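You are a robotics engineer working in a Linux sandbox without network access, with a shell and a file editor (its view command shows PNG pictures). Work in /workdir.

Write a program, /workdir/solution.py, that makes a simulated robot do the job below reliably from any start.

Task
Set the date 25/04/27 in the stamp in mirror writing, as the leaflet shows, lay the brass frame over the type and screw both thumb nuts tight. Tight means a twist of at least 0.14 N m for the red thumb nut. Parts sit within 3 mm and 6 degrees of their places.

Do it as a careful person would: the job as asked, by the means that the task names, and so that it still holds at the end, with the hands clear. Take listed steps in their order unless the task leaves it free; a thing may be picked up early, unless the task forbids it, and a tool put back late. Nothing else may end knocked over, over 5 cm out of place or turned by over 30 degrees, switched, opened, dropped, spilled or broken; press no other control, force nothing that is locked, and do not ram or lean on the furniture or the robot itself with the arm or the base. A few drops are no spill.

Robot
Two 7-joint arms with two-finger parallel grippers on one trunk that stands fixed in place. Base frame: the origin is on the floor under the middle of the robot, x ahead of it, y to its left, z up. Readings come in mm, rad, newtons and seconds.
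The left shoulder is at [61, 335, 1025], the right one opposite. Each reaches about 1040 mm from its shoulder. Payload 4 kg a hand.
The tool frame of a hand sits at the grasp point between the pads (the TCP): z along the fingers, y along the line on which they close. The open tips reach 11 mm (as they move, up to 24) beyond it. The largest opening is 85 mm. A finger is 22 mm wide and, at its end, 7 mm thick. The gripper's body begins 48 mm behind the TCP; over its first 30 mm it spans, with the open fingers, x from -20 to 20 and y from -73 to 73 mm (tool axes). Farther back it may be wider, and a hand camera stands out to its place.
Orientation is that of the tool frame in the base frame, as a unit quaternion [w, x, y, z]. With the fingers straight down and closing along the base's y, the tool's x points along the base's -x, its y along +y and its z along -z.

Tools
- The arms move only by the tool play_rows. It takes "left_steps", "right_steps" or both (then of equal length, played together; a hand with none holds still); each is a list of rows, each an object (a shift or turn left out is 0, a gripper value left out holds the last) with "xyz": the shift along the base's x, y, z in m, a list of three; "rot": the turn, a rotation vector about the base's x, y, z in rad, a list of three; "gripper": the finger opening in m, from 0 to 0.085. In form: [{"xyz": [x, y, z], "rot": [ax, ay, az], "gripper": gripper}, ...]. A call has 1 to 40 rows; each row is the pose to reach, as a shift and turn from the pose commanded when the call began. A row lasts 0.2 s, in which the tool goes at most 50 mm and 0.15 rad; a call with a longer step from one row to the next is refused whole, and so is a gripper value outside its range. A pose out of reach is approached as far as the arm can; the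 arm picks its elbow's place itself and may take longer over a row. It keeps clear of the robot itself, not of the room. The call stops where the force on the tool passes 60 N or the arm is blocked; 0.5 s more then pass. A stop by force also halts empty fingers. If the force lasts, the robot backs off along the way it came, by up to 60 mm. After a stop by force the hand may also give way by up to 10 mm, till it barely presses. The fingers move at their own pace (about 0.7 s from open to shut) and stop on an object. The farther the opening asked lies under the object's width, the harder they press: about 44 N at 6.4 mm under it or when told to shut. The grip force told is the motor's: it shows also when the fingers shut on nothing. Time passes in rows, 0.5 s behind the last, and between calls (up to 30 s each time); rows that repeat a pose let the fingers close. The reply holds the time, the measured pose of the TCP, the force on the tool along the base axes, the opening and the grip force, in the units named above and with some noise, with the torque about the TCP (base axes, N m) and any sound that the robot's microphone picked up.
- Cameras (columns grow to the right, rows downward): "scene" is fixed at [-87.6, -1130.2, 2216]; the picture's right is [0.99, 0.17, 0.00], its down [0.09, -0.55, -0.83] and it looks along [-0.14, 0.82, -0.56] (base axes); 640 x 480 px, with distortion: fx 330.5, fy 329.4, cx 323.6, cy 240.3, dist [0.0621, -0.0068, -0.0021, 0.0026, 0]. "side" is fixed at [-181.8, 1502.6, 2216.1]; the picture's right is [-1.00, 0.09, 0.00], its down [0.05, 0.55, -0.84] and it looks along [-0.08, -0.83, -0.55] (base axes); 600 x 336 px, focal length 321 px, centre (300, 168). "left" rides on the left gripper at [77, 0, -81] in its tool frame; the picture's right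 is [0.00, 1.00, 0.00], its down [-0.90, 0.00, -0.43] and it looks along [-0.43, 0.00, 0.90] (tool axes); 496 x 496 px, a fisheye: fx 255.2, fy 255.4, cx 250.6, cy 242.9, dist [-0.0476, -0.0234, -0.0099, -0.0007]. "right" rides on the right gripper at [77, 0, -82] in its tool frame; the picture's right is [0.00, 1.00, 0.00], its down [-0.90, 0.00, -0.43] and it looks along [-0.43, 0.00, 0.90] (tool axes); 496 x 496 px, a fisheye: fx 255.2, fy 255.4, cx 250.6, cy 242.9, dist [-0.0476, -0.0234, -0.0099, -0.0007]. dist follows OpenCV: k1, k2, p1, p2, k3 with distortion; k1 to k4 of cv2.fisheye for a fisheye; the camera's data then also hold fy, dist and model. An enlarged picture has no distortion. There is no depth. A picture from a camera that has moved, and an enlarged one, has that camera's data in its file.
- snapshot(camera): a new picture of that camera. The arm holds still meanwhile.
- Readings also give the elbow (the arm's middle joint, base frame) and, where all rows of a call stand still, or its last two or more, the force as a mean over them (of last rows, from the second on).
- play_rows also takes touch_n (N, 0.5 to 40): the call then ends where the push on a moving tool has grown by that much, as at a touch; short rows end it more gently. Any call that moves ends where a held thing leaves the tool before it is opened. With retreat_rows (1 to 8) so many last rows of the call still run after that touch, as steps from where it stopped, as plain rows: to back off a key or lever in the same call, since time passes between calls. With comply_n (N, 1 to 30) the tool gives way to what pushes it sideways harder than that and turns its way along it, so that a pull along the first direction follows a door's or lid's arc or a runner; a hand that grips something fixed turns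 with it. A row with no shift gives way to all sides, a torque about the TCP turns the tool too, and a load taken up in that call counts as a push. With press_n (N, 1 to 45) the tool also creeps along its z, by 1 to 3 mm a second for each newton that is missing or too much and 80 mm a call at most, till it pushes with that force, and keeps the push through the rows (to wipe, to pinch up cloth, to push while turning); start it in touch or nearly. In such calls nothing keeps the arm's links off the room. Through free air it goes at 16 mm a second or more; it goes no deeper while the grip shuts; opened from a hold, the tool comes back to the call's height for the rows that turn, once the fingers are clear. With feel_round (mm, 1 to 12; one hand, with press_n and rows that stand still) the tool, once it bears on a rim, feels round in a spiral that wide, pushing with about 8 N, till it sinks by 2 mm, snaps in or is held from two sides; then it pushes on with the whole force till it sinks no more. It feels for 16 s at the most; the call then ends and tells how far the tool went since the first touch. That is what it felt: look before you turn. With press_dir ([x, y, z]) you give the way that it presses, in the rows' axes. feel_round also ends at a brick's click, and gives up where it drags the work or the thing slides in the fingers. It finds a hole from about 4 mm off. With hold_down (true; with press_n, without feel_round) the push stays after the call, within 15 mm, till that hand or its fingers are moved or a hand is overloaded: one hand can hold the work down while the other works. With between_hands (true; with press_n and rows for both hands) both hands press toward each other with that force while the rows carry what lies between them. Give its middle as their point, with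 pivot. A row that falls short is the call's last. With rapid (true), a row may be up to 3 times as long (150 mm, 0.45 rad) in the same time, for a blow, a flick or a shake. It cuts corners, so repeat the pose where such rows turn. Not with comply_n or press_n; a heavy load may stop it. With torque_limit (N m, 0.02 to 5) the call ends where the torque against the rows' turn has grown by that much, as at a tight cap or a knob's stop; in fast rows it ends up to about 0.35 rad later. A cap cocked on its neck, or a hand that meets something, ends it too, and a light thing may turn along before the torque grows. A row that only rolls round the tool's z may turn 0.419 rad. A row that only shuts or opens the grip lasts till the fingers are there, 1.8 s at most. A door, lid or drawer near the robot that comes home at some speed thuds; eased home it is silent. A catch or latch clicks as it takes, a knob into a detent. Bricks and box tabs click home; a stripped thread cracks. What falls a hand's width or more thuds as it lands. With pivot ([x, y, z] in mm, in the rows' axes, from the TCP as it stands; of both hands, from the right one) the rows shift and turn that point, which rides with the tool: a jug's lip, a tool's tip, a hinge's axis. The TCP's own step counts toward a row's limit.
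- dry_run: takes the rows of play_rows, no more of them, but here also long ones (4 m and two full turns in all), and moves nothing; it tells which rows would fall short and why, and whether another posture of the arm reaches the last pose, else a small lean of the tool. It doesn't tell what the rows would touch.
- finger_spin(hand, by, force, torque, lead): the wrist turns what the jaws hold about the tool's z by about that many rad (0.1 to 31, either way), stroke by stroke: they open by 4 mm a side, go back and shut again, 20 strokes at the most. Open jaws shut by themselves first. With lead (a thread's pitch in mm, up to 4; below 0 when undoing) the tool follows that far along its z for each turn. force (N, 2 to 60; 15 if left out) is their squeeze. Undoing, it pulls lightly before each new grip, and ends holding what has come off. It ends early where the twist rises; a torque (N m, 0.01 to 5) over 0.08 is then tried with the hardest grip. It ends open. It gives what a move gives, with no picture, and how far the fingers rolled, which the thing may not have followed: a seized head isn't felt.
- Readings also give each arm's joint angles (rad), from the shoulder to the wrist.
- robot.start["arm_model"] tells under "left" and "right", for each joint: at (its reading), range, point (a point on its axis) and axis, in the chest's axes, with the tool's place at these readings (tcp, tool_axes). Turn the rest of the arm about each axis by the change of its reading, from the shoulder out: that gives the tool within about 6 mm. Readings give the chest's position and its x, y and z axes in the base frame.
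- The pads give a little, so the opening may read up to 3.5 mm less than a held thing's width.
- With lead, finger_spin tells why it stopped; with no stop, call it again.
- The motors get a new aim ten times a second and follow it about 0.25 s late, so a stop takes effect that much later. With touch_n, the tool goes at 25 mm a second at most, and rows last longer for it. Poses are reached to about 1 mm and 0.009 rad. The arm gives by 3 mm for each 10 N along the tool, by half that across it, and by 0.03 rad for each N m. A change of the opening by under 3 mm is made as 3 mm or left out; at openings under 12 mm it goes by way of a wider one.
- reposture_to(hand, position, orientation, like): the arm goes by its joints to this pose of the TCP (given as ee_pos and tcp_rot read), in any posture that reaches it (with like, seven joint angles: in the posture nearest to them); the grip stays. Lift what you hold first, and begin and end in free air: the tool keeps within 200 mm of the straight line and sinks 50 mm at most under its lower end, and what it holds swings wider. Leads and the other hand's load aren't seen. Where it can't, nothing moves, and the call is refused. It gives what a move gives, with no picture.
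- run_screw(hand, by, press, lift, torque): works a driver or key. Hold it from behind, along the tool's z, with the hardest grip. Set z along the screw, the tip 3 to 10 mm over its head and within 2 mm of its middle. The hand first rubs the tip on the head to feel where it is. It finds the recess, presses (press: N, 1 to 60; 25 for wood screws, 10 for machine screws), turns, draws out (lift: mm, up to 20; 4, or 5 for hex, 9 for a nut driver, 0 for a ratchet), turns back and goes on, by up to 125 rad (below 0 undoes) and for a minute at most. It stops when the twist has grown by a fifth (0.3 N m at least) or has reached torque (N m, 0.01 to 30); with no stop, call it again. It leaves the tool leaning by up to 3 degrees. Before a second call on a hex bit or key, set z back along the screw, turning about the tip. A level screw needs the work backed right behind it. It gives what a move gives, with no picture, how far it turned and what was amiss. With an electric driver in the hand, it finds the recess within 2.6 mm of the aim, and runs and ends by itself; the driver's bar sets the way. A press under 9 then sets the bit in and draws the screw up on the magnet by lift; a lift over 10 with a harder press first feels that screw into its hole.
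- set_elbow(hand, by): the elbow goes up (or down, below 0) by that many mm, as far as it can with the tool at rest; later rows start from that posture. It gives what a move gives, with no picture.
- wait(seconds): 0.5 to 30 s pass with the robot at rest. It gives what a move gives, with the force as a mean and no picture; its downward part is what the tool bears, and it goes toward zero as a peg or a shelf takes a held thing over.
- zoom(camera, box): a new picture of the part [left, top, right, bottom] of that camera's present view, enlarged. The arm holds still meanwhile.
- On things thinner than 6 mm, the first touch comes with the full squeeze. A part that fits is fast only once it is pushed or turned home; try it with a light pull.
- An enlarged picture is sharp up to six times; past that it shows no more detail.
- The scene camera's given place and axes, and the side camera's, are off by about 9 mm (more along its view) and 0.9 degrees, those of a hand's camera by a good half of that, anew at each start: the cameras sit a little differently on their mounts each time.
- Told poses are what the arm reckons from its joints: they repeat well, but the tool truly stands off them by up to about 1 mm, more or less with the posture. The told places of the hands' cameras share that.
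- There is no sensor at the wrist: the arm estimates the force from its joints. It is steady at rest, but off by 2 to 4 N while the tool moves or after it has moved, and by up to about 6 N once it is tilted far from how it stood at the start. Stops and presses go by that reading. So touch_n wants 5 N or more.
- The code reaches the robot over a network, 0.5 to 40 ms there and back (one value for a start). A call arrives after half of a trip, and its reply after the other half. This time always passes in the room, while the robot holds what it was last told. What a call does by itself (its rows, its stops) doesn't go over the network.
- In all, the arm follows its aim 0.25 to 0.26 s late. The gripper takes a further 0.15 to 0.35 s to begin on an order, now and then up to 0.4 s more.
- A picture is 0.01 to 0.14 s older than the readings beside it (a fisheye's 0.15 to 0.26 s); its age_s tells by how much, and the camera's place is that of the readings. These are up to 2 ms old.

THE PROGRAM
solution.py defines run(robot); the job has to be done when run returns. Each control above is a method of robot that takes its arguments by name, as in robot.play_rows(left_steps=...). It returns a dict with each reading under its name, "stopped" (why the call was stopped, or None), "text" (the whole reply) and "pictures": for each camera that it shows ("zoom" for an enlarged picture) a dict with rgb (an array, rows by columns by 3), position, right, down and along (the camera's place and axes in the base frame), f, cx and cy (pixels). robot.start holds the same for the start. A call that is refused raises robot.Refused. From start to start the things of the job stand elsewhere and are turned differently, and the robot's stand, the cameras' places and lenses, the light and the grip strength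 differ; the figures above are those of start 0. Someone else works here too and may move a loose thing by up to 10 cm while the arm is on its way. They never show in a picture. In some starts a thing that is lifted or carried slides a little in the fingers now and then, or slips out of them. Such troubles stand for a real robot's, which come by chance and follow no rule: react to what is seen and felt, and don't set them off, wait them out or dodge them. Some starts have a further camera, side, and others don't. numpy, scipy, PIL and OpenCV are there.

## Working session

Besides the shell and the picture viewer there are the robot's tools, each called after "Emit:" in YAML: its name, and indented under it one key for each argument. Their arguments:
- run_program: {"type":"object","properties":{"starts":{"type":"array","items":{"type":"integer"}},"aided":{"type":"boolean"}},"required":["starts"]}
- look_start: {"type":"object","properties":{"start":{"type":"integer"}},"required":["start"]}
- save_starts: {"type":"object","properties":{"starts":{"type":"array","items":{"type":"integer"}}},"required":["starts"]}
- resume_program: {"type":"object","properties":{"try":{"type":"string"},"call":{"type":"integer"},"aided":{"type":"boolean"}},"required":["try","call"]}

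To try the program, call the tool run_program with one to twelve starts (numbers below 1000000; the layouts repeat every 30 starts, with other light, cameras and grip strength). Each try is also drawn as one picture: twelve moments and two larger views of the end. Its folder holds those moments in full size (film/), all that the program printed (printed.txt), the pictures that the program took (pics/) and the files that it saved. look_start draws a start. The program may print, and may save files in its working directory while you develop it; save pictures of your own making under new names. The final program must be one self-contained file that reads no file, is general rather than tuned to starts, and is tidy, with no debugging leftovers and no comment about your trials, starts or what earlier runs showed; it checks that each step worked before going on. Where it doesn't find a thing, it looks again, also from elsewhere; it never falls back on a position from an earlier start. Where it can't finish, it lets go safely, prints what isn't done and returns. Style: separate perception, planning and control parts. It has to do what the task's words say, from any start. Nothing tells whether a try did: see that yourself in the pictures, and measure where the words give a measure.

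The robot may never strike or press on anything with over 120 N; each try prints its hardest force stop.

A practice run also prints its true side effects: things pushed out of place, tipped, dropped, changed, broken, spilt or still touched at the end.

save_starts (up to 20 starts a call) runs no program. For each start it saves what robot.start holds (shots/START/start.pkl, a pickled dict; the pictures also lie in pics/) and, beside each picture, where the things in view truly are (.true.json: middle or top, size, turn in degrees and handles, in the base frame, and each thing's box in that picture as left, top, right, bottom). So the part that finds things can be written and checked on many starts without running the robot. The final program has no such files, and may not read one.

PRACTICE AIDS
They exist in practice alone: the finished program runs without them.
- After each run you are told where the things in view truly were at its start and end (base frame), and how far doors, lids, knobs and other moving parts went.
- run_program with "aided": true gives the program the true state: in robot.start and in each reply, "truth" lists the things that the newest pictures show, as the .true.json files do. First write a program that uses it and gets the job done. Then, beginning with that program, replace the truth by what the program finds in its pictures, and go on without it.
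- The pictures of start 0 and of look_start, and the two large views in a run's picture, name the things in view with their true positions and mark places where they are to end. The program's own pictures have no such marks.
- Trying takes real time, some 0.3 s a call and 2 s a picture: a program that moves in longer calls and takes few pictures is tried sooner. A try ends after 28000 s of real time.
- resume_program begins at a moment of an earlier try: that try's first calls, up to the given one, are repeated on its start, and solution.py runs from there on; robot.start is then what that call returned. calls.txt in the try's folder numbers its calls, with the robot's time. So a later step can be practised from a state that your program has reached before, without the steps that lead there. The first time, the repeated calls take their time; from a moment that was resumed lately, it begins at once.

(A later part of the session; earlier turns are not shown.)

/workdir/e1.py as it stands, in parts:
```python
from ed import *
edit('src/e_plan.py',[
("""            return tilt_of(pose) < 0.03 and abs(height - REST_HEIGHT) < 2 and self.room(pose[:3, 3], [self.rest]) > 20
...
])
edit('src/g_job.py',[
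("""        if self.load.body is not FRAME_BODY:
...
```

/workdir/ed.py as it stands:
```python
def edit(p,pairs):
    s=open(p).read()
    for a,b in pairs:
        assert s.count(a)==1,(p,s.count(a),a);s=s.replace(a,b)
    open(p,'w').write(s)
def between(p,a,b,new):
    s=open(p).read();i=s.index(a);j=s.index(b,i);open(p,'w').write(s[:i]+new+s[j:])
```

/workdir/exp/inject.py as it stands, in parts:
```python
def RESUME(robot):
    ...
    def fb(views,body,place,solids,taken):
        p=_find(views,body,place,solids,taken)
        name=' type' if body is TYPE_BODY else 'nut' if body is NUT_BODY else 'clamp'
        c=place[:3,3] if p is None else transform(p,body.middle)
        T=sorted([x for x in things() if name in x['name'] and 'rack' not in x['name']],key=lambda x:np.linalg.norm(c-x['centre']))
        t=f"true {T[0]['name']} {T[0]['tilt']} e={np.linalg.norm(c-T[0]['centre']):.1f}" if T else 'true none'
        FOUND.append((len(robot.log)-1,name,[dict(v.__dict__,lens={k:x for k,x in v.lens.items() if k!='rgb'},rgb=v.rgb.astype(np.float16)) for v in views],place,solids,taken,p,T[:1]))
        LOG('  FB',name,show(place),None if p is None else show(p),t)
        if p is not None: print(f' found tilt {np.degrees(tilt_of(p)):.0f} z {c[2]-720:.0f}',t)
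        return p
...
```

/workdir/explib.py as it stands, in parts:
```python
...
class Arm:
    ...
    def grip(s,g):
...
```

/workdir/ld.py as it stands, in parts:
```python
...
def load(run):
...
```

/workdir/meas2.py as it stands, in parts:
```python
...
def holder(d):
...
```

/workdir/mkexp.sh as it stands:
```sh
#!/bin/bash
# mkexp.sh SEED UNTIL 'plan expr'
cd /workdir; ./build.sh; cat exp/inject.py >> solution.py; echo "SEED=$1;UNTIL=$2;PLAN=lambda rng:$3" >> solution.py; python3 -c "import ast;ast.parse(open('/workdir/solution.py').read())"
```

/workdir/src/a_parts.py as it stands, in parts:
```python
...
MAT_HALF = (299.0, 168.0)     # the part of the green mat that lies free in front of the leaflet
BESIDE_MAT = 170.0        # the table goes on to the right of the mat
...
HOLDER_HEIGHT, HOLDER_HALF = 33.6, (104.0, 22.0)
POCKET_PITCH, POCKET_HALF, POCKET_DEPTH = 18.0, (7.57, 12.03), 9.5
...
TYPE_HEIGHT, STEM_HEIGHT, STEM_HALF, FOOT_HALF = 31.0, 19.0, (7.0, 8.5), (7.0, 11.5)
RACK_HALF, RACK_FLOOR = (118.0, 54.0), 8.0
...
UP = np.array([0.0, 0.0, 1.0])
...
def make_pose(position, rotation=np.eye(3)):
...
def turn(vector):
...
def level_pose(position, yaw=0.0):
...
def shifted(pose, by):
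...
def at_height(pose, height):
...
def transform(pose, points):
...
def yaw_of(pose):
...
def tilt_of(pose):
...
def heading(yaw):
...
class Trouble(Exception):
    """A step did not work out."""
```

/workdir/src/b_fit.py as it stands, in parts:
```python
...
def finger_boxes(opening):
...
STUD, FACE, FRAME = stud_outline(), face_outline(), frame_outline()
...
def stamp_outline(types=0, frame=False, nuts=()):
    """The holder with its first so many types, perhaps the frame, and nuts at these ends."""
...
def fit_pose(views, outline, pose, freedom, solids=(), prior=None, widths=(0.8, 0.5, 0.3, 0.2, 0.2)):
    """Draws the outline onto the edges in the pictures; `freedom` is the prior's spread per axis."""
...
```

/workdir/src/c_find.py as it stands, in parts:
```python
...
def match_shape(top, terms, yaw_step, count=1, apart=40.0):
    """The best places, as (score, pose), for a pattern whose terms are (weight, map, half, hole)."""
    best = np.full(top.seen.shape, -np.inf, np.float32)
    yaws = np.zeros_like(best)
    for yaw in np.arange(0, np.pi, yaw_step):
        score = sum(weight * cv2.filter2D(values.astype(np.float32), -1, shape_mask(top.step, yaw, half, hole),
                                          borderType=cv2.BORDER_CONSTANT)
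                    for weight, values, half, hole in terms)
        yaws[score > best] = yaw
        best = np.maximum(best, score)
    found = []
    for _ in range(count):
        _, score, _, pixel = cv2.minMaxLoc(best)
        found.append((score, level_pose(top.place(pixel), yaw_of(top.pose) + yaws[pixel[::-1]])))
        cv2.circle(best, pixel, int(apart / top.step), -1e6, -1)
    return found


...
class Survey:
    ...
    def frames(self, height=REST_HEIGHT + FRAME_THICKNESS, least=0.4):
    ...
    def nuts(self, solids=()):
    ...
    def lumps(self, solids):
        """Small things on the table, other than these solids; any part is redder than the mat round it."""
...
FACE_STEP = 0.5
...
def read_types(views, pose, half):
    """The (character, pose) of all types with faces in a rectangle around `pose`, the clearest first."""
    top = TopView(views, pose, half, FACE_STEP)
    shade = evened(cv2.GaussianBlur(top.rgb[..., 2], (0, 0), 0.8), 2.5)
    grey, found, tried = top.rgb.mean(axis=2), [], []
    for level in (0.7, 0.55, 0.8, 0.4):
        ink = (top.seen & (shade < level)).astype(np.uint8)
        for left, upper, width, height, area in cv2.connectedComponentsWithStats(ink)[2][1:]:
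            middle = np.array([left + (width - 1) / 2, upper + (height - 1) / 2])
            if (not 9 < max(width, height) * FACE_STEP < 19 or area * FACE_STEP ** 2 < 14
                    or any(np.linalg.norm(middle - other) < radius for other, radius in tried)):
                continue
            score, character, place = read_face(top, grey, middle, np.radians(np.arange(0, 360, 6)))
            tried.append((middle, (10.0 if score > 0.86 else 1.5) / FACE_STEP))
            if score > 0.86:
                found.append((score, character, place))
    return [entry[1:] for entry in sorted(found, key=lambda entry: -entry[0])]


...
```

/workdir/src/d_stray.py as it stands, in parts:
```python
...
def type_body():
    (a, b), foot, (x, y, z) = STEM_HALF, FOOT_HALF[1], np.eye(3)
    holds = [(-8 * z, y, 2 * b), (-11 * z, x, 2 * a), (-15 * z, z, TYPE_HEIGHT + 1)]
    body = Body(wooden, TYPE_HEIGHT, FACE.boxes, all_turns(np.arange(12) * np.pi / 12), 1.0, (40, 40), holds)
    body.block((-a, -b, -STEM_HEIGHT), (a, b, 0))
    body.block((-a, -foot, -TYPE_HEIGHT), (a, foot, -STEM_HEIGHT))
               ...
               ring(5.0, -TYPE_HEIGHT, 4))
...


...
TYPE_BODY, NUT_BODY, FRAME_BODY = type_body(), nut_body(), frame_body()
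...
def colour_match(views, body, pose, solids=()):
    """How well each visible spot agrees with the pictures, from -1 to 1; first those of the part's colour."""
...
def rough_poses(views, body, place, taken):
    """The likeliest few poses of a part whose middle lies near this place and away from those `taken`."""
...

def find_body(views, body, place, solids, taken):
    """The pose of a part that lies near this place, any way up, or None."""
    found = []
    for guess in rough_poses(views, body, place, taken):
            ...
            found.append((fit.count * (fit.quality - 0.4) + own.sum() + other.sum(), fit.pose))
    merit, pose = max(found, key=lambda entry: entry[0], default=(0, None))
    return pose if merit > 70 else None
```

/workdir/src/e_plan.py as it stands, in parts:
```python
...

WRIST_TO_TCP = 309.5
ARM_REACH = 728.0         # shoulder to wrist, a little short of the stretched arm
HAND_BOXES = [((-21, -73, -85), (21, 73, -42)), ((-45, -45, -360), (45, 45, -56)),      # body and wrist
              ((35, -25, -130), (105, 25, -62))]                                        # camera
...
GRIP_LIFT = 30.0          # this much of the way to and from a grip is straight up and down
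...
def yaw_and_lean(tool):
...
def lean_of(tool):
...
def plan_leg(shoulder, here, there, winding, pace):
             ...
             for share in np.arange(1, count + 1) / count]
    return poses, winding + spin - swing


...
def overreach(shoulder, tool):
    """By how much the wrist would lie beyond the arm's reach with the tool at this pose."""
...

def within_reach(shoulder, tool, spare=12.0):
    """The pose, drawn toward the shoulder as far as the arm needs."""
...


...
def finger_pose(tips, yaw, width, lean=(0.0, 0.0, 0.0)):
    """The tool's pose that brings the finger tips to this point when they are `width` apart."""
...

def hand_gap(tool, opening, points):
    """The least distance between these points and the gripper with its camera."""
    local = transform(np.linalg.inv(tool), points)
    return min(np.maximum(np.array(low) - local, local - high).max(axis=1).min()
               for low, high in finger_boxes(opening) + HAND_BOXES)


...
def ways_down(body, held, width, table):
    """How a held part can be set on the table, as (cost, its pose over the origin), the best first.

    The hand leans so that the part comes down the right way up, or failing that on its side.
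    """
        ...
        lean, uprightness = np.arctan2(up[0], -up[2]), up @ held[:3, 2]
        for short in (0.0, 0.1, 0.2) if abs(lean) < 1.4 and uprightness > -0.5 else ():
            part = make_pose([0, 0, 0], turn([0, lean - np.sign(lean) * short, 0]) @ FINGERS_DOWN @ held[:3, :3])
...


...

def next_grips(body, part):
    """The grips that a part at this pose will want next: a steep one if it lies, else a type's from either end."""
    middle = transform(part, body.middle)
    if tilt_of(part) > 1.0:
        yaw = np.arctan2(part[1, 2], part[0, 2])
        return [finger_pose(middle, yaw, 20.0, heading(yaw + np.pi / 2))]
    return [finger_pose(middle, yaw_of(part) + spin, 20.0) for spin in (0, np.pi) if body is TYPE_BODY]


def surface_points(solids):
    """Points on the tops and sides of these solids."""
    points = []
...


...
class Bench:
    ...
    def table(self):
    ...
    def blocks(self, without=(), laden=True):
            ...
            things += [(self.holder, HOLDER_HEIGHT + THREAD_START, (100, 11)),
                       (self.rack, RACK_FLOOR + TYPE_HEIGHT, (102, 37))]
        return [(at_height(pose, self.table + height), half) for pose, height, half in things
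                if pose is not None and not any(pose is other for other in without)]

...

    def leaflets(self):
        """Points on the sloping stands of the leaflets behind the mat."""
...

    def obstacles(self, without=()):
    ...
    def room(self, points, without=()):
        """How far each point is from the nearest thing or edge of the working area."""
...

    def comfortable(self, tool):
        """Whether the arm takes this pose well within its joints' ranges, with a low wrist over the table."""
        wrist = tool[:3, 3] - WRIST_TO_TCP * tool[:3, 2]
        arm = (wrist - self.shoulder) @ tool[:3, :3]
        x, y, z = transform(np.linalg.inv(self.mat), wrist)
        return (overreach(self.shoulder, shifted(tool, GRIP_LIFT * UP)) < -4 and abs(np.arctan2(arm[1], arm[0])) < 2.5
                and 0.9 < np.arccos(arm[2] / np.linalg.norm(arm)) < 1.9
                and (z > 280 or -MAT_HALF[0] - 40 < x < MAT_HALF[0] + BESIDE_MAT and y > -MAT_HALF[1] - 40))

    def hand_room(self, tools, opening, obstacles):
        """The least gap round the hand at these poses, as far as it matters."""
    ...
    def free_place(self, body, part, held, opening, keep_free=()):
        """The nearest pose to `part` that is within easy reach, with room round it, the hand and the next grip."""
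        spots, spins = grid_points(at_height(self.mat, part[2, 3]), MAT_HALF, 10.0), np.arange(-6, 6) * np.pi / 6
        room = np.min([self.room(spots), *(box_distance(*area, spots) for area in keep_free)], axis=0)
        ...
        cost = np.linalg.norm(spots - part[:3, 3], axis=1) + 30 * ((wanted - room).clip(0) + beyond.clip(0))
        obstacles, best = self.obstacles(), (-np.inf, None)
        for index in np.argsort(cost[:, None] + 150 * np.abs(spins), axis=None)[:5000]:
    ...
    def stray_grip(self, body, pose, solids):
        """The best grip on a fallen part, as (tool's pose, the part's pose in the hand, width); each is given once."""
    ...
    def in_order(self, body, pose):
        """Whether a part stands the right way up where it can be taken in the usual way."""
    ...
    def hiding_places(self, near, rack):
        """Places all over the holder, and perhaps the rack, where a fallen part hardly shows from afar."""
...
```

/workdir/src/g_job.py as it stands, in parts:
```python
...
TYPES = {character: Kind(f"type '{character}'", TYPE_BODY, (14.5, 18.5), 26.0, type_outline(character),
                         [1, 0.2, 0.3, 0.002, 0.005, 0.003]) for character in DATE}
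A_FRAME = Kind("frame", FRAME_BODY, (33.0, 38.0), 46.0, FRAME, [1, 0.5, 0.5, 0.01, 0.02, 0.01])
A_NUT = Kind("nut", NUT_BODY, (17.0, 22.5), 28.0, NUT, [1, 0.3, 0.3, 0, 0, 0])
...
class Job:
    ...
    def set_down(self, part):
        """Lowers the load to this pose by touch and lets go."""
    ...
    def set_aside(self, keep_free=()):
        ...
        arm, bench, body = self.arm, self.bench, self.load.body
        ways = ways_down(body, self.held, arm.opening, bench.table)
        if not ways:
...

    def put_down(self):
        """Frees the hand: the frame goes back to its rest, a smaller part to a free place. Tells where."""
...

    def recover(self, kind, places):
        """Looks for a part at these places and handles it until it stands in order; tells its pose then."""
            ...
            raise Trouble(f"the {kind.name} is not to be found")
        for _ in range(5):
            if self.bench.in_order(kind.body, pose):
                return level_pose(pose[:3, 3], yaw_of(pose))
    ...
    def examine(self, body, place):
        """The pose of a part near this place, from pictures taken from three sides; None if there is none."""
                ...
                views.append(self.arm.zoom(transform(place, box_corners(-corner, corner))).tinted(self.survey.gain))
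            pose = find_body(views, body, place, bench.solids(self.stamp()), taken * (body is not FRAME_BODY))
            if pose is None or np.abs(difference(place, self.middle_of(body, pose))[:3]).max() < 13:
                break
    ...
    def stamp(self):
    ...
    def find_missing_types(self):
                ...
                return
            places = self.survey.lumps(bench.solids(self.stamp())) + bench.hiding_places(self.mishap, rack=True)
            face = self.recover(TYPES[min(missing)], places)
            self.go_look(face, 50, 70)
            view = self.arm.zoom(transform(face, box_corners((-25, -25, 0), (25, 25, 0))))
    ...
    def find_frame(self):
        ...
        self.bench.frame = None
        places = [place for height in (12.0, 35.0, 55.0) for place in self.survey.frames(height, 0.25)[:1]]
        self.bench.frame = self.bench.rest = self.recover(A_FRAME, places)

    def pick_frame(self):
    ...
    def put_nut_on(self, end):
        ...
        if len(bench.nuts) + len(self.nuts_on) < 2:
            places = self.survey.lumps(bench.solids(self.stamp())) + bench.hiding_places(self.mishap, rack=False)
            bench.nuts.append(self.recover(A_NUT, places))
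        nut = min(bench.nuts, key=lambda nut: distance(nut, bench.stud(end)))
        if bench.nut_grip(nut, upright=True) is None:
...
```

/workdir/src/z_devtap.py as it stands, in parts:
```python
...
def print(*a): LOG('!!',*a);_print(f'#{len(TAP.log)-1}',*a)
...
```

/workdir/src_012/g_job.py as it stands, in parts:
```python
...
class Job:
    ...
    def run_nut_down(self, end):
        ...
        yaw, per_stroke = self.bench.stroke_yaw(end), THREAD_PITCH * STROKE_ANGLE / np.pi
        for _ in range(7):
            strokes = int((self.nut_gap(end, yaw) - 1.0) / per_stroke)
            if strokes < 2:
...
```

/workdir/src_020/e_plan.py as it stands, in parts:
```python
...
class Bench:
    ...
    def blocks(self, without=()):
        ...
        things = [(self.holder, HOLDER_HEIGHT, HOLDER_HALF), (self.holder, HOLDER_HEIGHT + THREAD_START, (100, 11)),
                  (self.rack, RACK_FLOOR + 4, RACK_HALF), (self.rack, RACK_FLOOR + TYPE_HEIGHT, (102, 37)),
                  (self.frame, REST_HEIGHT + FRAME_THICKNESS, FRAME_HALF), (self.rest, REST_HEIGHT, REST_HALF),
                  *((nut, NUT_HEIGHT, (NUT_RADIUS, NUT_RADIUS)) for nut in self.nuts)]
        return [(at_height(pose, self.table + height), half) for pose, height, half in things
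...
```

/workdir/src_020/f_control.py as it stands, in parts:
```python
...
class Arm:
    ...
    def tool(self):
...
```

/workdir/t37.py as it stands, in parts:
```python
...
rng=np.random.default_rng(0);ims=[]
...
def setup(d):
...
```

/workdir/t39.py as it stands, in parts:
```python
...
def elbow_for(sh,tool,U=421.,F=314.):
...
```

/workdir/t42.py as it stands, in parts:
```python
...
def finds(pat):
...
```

View /workdir/pics/m.png

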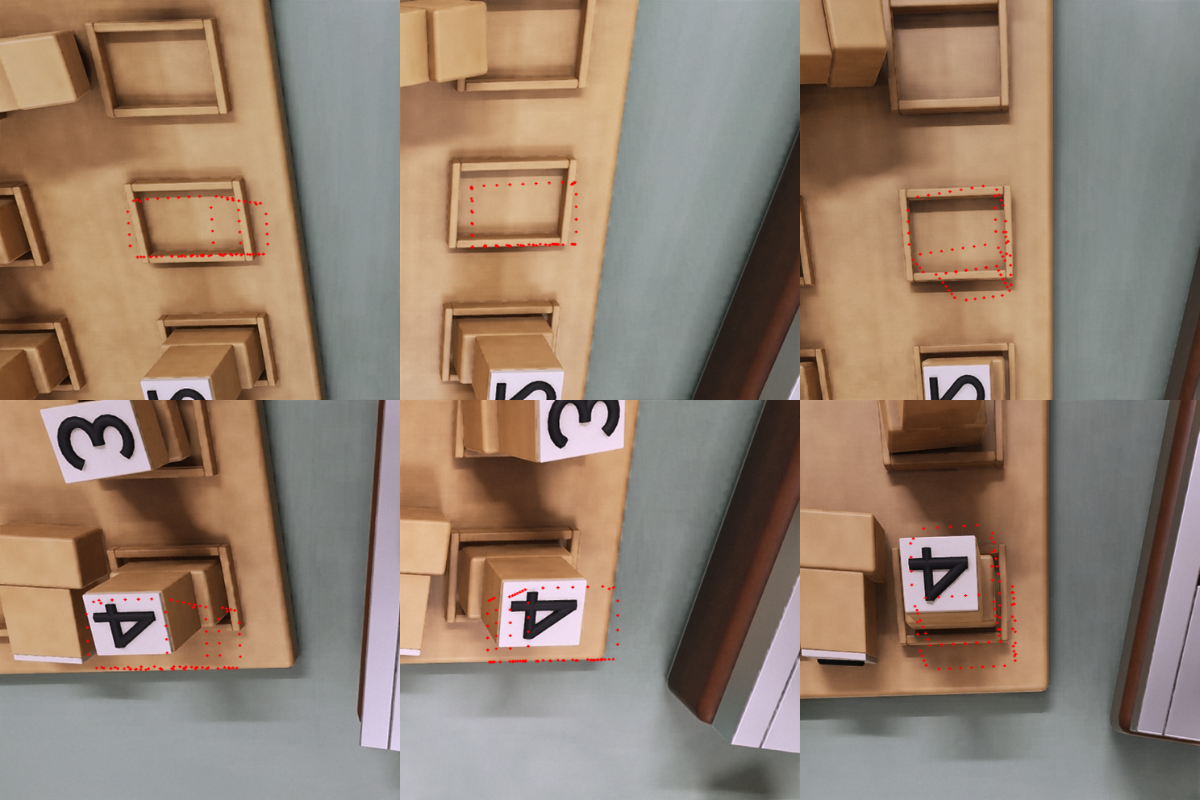

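```bash
cd /workdir && cat > t43.py <<'EOF'
from t42 import *
def depth_in(solids, points):
    return np.max([np.minimum(local-low,high-local).min(axis=1) for pose,boxes in solids for local in [transform(np.linalg.inv(pose),points)] for low,high in boxes],axis=0)
k=int(sys.argv[2])
for n,(r,i,body,V,place,solids,taken,p,T) in enumerate(finds(sys.argv[1])):
    if n%2!=k: continue
    firm=[(make_pose([0,0,720]),[((-2e3,-2e3,-99),(2e3,2e3,0))])]
    for pose,boxes in solids:
        if len(boxes)>1: firm.append((pose,boxes))
        elif boxes[0][1][0]==118: firm.append((pose,[((-118,-54,-99),(118,54,-4))]))
        elif boxes[0][1][1]==22: firm.append((pose,[((-104,-22,-99),(104,22,-9.5))]))
    F=[]
    for g in rough_poses(V,body,place,taken):
        fit=fit_pose(V,body.outline,g,np.repeat([5,.3],3),solids,widths=np.array([1.6,1.3,1,.7,.5,.3,.3]))
        own,other=colour_match(V,body,fit.pose,solids)
        if fit.quality>.45 and own.sum()>.25*len(own) and other.sum()>=0:
            F.append((round(fit.count*(fit.quality-.4)+own.sum()+other.sum()),round(float(depth_in(firm,transform(fit.pose,body.spots)).max()),1),round(float(transform(fit.pose,body.spots)[:,2].min()-720))))
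    F.sort(reverse=True)
    if F: print(r,i,'TRUE' if p is not None and np.linalg.norm(transform(p,body.middle)-T[0]['centre'])<4 else 'neg',F[:3] if p is None else F[0],flush=True)
EOF
(timeout 560 python3 t43.py '021_*' 0 > o0.txt & timeout 560 python3 t43.py '021_*' 1 > o1.txt; wait); cat o0.txt o1.txt | sort -k3,3 -s | awk '{ $1="";print }' | cut -c1-90
```

```text
 50 TRUE (134, -0.7, 1)
 76 TRUE (139, 0.0, 0)
 130 TRUE (159, 0.4, 0)
 162 TRUE (183, 0.3, 0)
 302 TRUE (170, -0.4, 8)
 356 TRUE (166, 0.4, 0)
 41 TRUE (138, 0.5, -1)
 93 TRUE (125, 0.4, 0)
 75 TRUE (156, -9.0, 33)
 127 TRUE (167, 0.1, 0)
 114 TRUE (100, 0.1, 9)
 132 TRUE (187, 0.1, 0)
 318 TRUE (137, -0.3, 9)
 62 TRUE (185, 0.2, 0)
 118 TRUE (132, -0.7, 2)
 150 TRUE (145, 1.0, -1)
 174 TRUE (163, -0.7, 1)
 314 TRUE (168, 1.3, -1)
 53 TRUE (167, 0.4, 0)
 107 TRUE (171, 0.9, -1)
 87 TRUE (153, -0.1, 0)
 139 TRUE (185, 0.4, 0)
 120 TRUE (137, -0.5, 9)
 144 TRUE (138, 0.9, -1)
 330 TRUE (123, 0.2, 0)
 194 neg [(63, 16.1, -8), (51, 14.2, -6)]
 206 neg [(53, 15.6, -8), (30, 17.6, -10), (26, 14.2, -6)]
 278 neg (74, 15.8, -8)
 102 neg [(43, 10.9, -2), (43, 9.0, 0), (40, 16.8, -8)]
 210 neg [(27, 11.4, -3), (23, 13.6, -5), (18, 14.5, -6)]
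 234 neg [(39, 15.6, -8), (27, 12.1, -4)]
 258 neg [(36, 16.8, -8), (31, 9.6, -1), (13, 18.4, -10)]
 270 neg [(30, 20.4, -12), (29, 16.6, -8), (21, 20.0, -11)]
 282 neg [(34, 18.8, -10)]
 294 neg [(12, 14.4, -6)]
 306 neg [(17, 15.2, -7), (9, 15.1, -7)]
 224 neg [(18, 14.7, -7)]
 236 neg [(61, 5.7, 7), (46, 15.7, -8), (26, 13.4, -5)]
 260 neg [(17, 11.3, -3), (15, 13.4, -5)]
 272 neg [(50, 11.6, -4)]
 284 neg [(27, 23.9, -16), (10, 28.3, -20), (9, 18.6, -15)]
 296 neg [(22, 12.4, -4), (14, 17.5, -10), (11, 15.4, -7)]
 400 neg [(62, 5.5, 8)]
 412 neg [(22, 14.3, -6), (20, 13.3, -5), (19, 14.7, -6)]
 424 neg (68, 4.8, 17)
 72 neg [(20, 12.5, -4), (18, 13.4, -5)]
 84 neg [(20, 14.5, -6)]
 108 neg [(29, 11.7, -3)]
 240 neg [(20, 17.5, -9)]
 252 neg [(22, 13.9, -5)]
 276 neg [(24, 11.4, -3)]
 288 neg [(33, 16.7, -8), (32, 18.1, -10), (8, 16.4, -8)]
 312 neg [(29, 16.7, -8), (14, 15.6, -7)]
```

```bash
cd /workdir && cat > e2.py <<'EOF'
from ed import *
edit('src/c_find.py',[
("""            tried.append((middle, (10.0 if score > 0.86 else 1.5) / FACE_STEP))
            if score > 0.86:
""","""            clear = score > (0.96 if character == "/" else 0.86)        # any dark line is much like a slash
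            tried.append((middle, (10.0 if clear else 1.5) / FACE_STEP))
            if clear:
"""),
])
between('src/d_stray.py','def find_body','    found = []','''def find_body(views, body, place, solids, taken):
    """The poses, the likeliest first, at which the pictures show a part near this place, any way up."""
''')
edit('src/d_stray.py',[
("""    merit, pose = max(found, key=lambda entry: entry[0], default=(0, None))
    return pose if merit > 70 else None
""","""    return [pose for merit, pose in sorted(found, key=lambda entry: -entry[0]) if merit > 70]
"""),
])
edit('src/e_plan.py',[
("""WRIST_TO_TCP = 309.5
""","""UPPER_ARM, FOREARM, WRIST_TO_TCP = 421.0, 314.0, 309.5
"""),
('''def within_reach(''','''def elbow_for(shoulder, tool):
    """About where the arm puts its elbow: in one plane with the shoulder and the tool's axis."""
    arm = tool[:3, 3] - WRIST_TO_TCP * tool[:3, 2] - shoulder
    length, aside = np.linalg.norm(arm), np.cross(arm, np.cross(arm, tool[:3, 2]))
    along = min(UPPER_ARM, (UPPER_ARM ** 2 - FOREARM ** 2 + length ** 2) / (2 * length))
    return shoulder + along * arm / length + np.sqrt(UPPER_ARM ** 2 - along ** 2) * aside / np.linalg.norm(aside)


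def within_reach('''),
('''def hand_gap(tool, opening, points):
    """The least distance between these points and the gripper with its camera."""
    local = transform(np.linalg.inv(tool), points)
    return min(np.maximum(np.array(low) - local, local - high).max(axis=1).min()
               for low, high in finger_boxes(opening) + HAND_BOXES)
''','''def gap_to(pose, boxes, points):
    """The least distance between these points and the boxes; below 0 if a point lies inside."""
    local = transform(np.linalg.inv(pose), points)
    return min(np.maximum(np.array(low) - local, local - high).max(axis=1).min() for low, high in boxes)


def hand_gap(tool, opening, points):
    return gap_to(tool, finger_boxes(opening) + HAND_BOXES, points)
'''),
('''    def leaflets(self):''','''    def admits(self, body, pose, stamp):
        """Whether a part can lie at this pose without being sunk into the table or into something on it."""
        floors = [(self.mat, 0.0, (2000, 2000)), (self.rack, RACK_FLOOR, RACK_HALF),
                  (self.holder, HOLDER_HEIGHT - POCKET_DEPTH, HOLDER_HALF)]
        firm = [(at_height(place, self.table + height), [((3 - a, 3 - b, -100), (a - 3, b - 3, 0))])
                for place, height, (a, b) in floors if place is not None]
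        firm += [(self.holder, stamp.boxes), *((place, FACE.boxes) for _, place in self.types)]
        return all(gap_to(place, boxes, transform(pose, body.spots)) > -3.5 for place, boxes in firm)

    def leaflets(self):'''),
('''                       (self.rack, RACK_FLOOR + TYPE_HEIGHT, (102, 37))]
''','''                       (self.rack, RACK_FLOOR + TYPE_HEIGHT, (102, 37)),
                       *((pose, TYPE_HEIGHT, FOOT_HALF) for _, pose in self.types)]
'''),
])
between('src/e_plan.py','    def comfortable','    def hand_room','''    def comfortable(self, tool):
        """Whether the arm takes this pose well within its joints' ranges and clear of what is beside the table."""
        wrist = tool[:3, 3] - WRIST_TO_TCP * tool[:3, 2]
        arm = (wrist - self.shoulder) @ tool[:3, :3]
        (x, y, z), elbow = transform(np.linalg.inv(self.mat), [wrist, elbow_for(self.shoulder, tool)])
        return (overreach(self.shoulder, shifted(tool, GRIP_LIFT * UP)) < -4 and abs(np.arctan2(arm[1], arm[0])) < 2.5
                and 0.9 < np.arccos(arm[2] / np.linalg.norm(arm)) < 1.9 and elbow[0] > 35 - MAT_HALF[0]
                and (z > 280 or -MAT_HALF[0] - 40 < x < MAT_HALF[0] + BESIDE_MAT and y > -MAT_HALF[1] - 40))

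''')
edit('src/e_plan.py',[
('''        """The nearest pose to `part` that is within easy reach, with room round it, the hand and the next grip."""
''','''        """The nearest pose to `part` within easy reach, with room round it, the hand and the next grip; or None."""
'''),
("obstacles, best = self.obstacles(), (-np.inf, None)","obstacles, best = self.obstacles(), (0.0, None)"),
])
between('src/g_job.py','        ways = ways_down(body, self.held, arm.opening','    def put_down','''        here = level_pose([*(arm.tool @ self.held)[:2, 3], 0], yaw_and_lean(arm.tool)[0])
        for _, part in ways_down(body, self.held, arm.opening, bench.table):
            place = bench.free_place(body, here @ part, self.held, self.load.opening, keep_free)
            if place is not None:
                self.set_down(place)
                return place
        raise Trouble(f"there is no place to set the {self.load.name} down")

''')
between('src/g_job.py','    def recover','        for _ in range(5):','''    def recover(self, kind, first=()):
        """Looks for a part, first at these places, and handles it until it stands in order; tells its pose then."""
        bench, survey = self.bench, self.survey
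        if kind is A_FRAME:
            places = [place for height in (12.0, 35.0, 55.0) for place in survey.frames(height, 0.25)[:1]]
        else:
            places = survey.lumps(bench.solids(self.stamp())) + bench.hiding_places(self.mishap, kind is not A_NUT)
        for place in [*first, *places]:
            pose = self.examine(kind.body, place)
            if pose is not None:
                break
        else:
            raise Trouble(f"the {kind.name} is not to be found")
''')
edit('src/g_job.py',[
("            if self.bench.in_order(kind.body, pose):","            if bench.in_order(kind.body, pose):"),
("""            pose = find_body(views, body, place, bench.solids(self.stamp()), taken * (body is not FRAME_BODY))
""","""            poses = find_body(views, body, place, bench.solids(self.stamp()), taken * (body is not FRAME_BODY))
            pose = next((pose for pose in poses if bench.admits(body, pose, self.stamp())), None)
"""),
("""            places = self.survey.lumps(bench.solids(self.stamp())) + bench.hiding_places(self.mishap, rack=True)
            face = self.recover(TYPES[min(missing)], places)
""","""            face = self.recover(TYPES[min(missing)])
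"""),
("""        places = [place for height in (12.0, 35.0, 55.0) for place in self.survey.frames(height, 0.25)[:1]]
        self.bench.frame = self.bench.rest = self.recover(A_FRAME, places)
""","""        self.bench.frame = self.bench.rest = self.recover(A_FRAME)
"""),
("""            places = self.survey.lumps(bench.solids(self.stamp())) + bench.hiding_places(self.mishap, rack=False)
            bench.nuts.append(self.recover(A_NUT, places))
""","""            bench.nuts.append(self.recover(A_NUT))
"""),
])
edit('exp/inject.py',[
("        p=_find(views,body,place,solids,taken)\n","        P=_find(views,body,place,solids,taken);p=P[0] if P else None\n"),
("        return p\n","        return P\n"),
])
EOF
python3 e2.py && cat > t44.py <<'EOF'
# planner study: random strays on the mat of recorded benches, ideal execution
from t37 import *
k=int(sys.argv[3]);rng=np.random.default_rng(k)
B={}
for d in D: B.setdefault(d['id'].split('.')[0],d)
def settle(body,pose,b):
    q=np.round(tilt_of(pose)/(np.pi/2))*np.pi/2;ax=np.cross(UP,pose[:3,2]);ax/=np.linalg.norm(ax)+1e-9
    pose=make_pose(pose[:3,3],turn(ax*(q-tilt_of(pose)))@pose[:3,:3])
    return shifted(pose,(b.table-transform(pose,body.outline.points)[:,2].min())*UP)
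t00=time.time()
while time.time()-t00<480:
    key=rng.choice(list(B));d=B[key];b,t,_,S,c,T=setup(d);solids=b.solids(stamp_outline(d['types_set']))
    kind=rng.choice(['t90x','t90y','t180','n90','n180']);body=NUT_BODY if kind[0]=='n' else TYPE_BODY
    R={'t90x':turn([0,np.pi/2,0]),'t90y':turn([1.73,0,0]),'t180':turn([0,np.pi,0]),'n90':turn([0,np.pi/2,0]),'n180':turn([0,np.pi,0])}[kind]
    while True:
        ends=(b.rack if body is TYPE_BODY else b.frame)[:3,3],b.holder[:3,3];s=rng.uniform()
        p=ends[0]*s+ends[1]*(1-s)+rng.normal(size=3)*55
        pose=make_pose(p,turn(UP*rng.uniform(0,7))@R)@make_pose(-body.middle);pose=shifted(pose,(b.table-transform(pose,body.outline.points)[:,2].min())*UP)
        if b.room(transform(pose,body.outline.points)).min()>0: break
    s=f"{key} {kind} {transform(np.linalg.inv(b.mat),p)[:2].round()} room {b.room(transform(pose,body.outline.points)).min():.0f}:";t0=time.time()
    for n in range(6):
        if b.in_order(body,pose): s+=' OK';break
        try: tool,held,width=b.stray_grip(body,pose,solids)
        except Trouble as e: s+=' NOGRIP';break
        here=level_pose([*(tool@held)[:2,3],0],yaw_and_lean(tool)[0])
        for w,(_,part) in enumerate(ways_down(body,held,width,b.table)):
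            part=b.free_place(body,here@part,held,width+10)
            if part is not None: break
        else: s+=' NOPLACE';break
        s+=f" |{np.degrees(lean_of(tool)):.0f}>{w}:{np.degrees(tilt_of(part)):.0f}/{np.degrees(lean_of(part@np.linalg.inv(held))):.0f}"
        pose=settle(body,part,b)
    print(s,f'{time.time()-t0:.0f}s',flush=True)
EOF
(OMP_NUM_THREADS=1 timeout 570 python3 t44.py all '020_*' 0 > o0.txt 2>&1 & OMP_NUM_THREADS=1 timeout 570 python3 t44.py all '020_*' 1 > o1.txt 2>&1; wait); cat o0.txt o1.txt | wc -l; cat o0.txt o1.txt | grep -c OK;  cat o0.txt o1.txt | grep -v OK; cat o0.txt o1.txt | grep OK | awk -F'|' '{print NF-1}' | sort | uniq -c
```

```text
145
123
020_9 n90 [52. 36.] room 3: NOGRIP 20s
020_2 t180 [-191.   14.] room 1: NOGRIP 3s
020_3 n180 [76. 16.] room 2: NOGRIP 3s
020_0 t180 [-102.    4.] room 3: NOGRIP 3s
020_6 t90x [-88.   4.] room 1: NOGRIP 6s
020_1 n180 [-75.  66.] room 6: NOGRIP 3s
020_2 t180 [-127.   82.] room 8: NOGRIP 1s
020_1 t180 [-114.   -9.] room 4: NOGRIP 2s
020_6 t180 [-208.   17.] room 4: NOGRIP 4s
020_0 t180 [ 30. -49.] room 12: NOPLACE 2s
020_6 t180 [-145.    5.] room 14: NOGRIP 5s
020_2 t180 [-161.   81.] room 1: NOGRIP 1s
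020_2 t180 [-215.   20.] room 5: NOGRIP 1s
020_1 t180 [-181.    1.] room 9: NOGRIP 3s
020_1 n180 [-21.  62.] room 9: NOGRIP 2s
020_2 n180 [-111.    4.] room 0: NOGRIP 3s
020_2 t90x [-115.   84.] room 3: NOGRIP 2s
020_0 n180 [-23.  61.] room 3: NOGRIP 2s
020_2 t180 [-149.    7.] room 2: NOGRIP 3s
020_1 t180 [-174.    1.] room 7: NOGRIP 0s
020_9 t180 [-34.  28.] room 8: NOGRIP 1s
020_3 n90 [118.  88.] room 3: NOGRIP 21s
     18 1
     72 2
     29 3
      4 4
```

```bash
cd /workdir && cat > e3.py <<'EOF'
from ed import *
edit('src/e_plan.py',[
("if abs(lean) < 1.4 and uprightness > -0.5 else ():","if abs(lean) < 1.4 else ():"),
("    The hand leans so that the part comes down the right way up, or failing that on its side.",
 "    The hand leans so that the part comes down the right way up, or as near to that as it can."),
('''    if tilt_of(part) > 1.0:
        yaw = np.arctan2(part[1, 2], part[0, 2])
        return [finger_pose(middle, yaw, 20.0, heading(yaw + np.pi / 2))]
    return [finger_pose(middle, yaw_of(part) + spin, 20.0) for spin in (0, np.pi) if body is TYPE_BODY]
''','''    if 1.0 < tilt_of(part) < 2.2:
        yaw = np.arctan2(part[1, 2], part[0, 2])
        return [finger_pose(middle, yaw, 20.0, heading(yaw + np.pi / 2))]
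    return [finger_pose(middle, yaw_of(part) + spin, 20.0) for spin in (0, np.pi) if body is TYPE_BODY]
'''),
])
EOF
python3 e3.py; sed -i 's/<480/<400/' t44.py; (OMP_NUM_THREADS=1 timeout 570 python3 t44.py all '020_*' 0 > o0.txt 2>&1 & OMP_NUM_THREADS=1 timeout 570 python3 t44.py all '020_*' 1 > o1.txt 2>&1; wait); cat o0.txt o1.txt | wc -l; cat o0.txt o1.txt | grep -c OK;  cat o0.txt o1.txt | grep -v OK; cat o0.txt o1.txt | grep OK | awk -F'|' '{print NF-1}' | sort | uniq -c;  cat o0.txt o1.txt | awk -F'|' 'NF>4'
```

```text
94
81
020_9 n90 [52. 36.] room 3: NOGRIP 19s
020_2 t180 [-191.   14.] room 1: NOGRIP 10s
020_1 t180 [-117.   75.] room 6: |10>0:180/10 |0>0:180/0 |0>0:180/0 |0>0:180/0 |0>0:180/0 |0>0:180/0 3s
020_0 t180 [-102.    4.] room 3: NOGRIP 9s
020_6 t90x [-88.   4.] room 1: NOGRIP 5s
020_2 t180 [-127.   82.] room 8: NOGRIP 4s
020_1 t180 [-114.   -9.] room 4: NOGRIP 9s
020_6 t180 [-208.   17.] room 4: NOGRIP 10s
020_2 t180 [-161.   81.] room 1: NOGRIP 5s
020_1 t180 [-109.   85.] room 16: |10>0:180/10 |0>0:180/0 |10>0:180/10 |0>0:180/0 |0>0:180/0 |0>0:180/0 4s
020_2 t180 [-215.   20.] room 5: |0>0:180/0 |0>0:180/0 |0>0:180/0 |10>0:180/10 |10>0:180/10 |0>0:180/0 7s
020_1 t180 [-181.    1.] room 9: NOGRIP 12s
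020_2 t90x [-115.   84.] room 3: NOGRIP 2s
     12 1
     41 2
     18 3
      8 4
      2 5
020_0 n180 [  9. -41.] room 20: |20>0:101/59 |10>0:90/10 |20>1:11/59 |0>0:0/0 OK 19s
020_0 n180 [147. -61.] room 12: |30>0:96/54 |0>0:90/0 |20>1:11/59 |0>0:0/0 OK 19s
020_0 n180 [ 66. -37.] room 15: |20>0:101/59 |10>0:90/10 |20>1:11/59 |0>0:0/0 OK 16s
020_3 n180 [76. 16.] room 2: |14>0:180/0 |20>0:101/59 |0>0:90/0 |20>0:6/64 OK 30s
020_1 t180 [-117.   75.] room 6: |10>0:180/10 |0>0:180/0 |0>0:180/0 |0>0:180/0 |0>0:180/0 |0>0:180/0 3s
020_1 n180 [-75.  66.] room 6: |10>0:180/10 |20>0:101/59 |10>0:90/10 |20>0:6/64 OK 15s
020_3 t180 [ 91. -58.] room 3: |24>0:180/20 |10>0:101/69 |10>0:11/69 |0>0:0/0 OK 8s
020_1 t180 [-138.   -8.] room 2: |10>0:180/10 |10>0:101/69 |24>0:6/64 |10>0:0/10 OK 11s
020_1 t180 [-109.   85.] room 16: |10>0:180/10 |0>0:180/0 |10>0:180/10 |0>0:180/0 |0>0:180/0 |0>0:180/0 4s
020_3 t180 [-53.  23.] room 2: |0>0:180/0 |10>0:101/69 |10>0:11/69 |0>0:0/0 OK 12s
020_2 t180 [-215.   20.] room 5: |0>0:180/0 |0>0:180/0 |0>0:180/0 |10>0:180/10 |10>0:180/10 |0>0:180/0 7s
020_1 n180 [-21.  62.] room 9: |10>0:180/10 |20>0:101/59 |10>0:90/10 |20>0:6/64 |0>0:0/0 OK 21s
020_0 n180 [-23.  61.] room 3: |10>0:180/10 |20>0:101/59 |20>0:90/20 |20>1:11/59 |0>0:0/0 OK 20s
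```

```bash
cd /workdir && cat > e4.py <<'EOF'
from ed import *
between('src/e_plan.py','def next_grips','def surface_points','''def next_grips(body, part):
    """The grips that a part at this pose will want next: a leaning one to right it, else a type's usual ones."""
    middle = transform(part, body.middle)
    if tilt_of(part) < 1.0:
        return [finger_pose(middle, yaw_of(part) + spin, 20.0) for spin in (0, np.pi) if body is TYPE_BODY]
    axis, lean = (2, 1.0) if tilt_of(part) < 2.2 else (1, 0.5)
    yaw = np.arctan2(part[1, axis], part[0, axis])
    return [finger_pose(middle, yaw, 20.0, lean * heading(yaw + np.pi / 2))]


''')
edit('src/d_stray.py',[
("""    holds = [(-8 * z, y, 2 * b), (-11 * z, x, 2 * a), (-15 * z, z, TYPE_HEIGHT + 1)]
""","""    holds = [(-8 * z, y, 2 * b), (-11 * z, x, 2 * a), (-15 * z, z, TYPE_HEIGHT + 1),
             (-24 * z, y, 2 * foot), (-22 * z, x, 2 * a)]
"""),
])
edit('src/g_job.py',[("        for _ in range(5):\n            if bench.in_order","        for _ in range(7):\n            if bench.in_order")])
EOF
python3 e4.py; sed -i 's/<400/<300/' t44.py; (OMP_NUM_THREADS=1 timeout 570 python3 t44.py all '020_*' 0 > o0.txt 2>&1 & OMP_NUM_THREADS=1 timeout 570 python3 t44.py all '020_*' 1 > o1.txt 2>&1; wait); cat o0.txt o1.txt | wc -l; cat o0.txt o1.txt | grep -c OK;  cat o0.txt o1.txt | grep -v OK; cat o0.txt o1.txt | grep OK | awk -F'|' '{print NF-1}' | sort | uniq -c; ./mkexp.sh 2 11 '{8,9,10}'
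```

```text
62
61
020_9 n90 [52. 36.] room 3: NOGRIP 18s
      8 1
     33 2
     11 3
      8 4
      1 5
```

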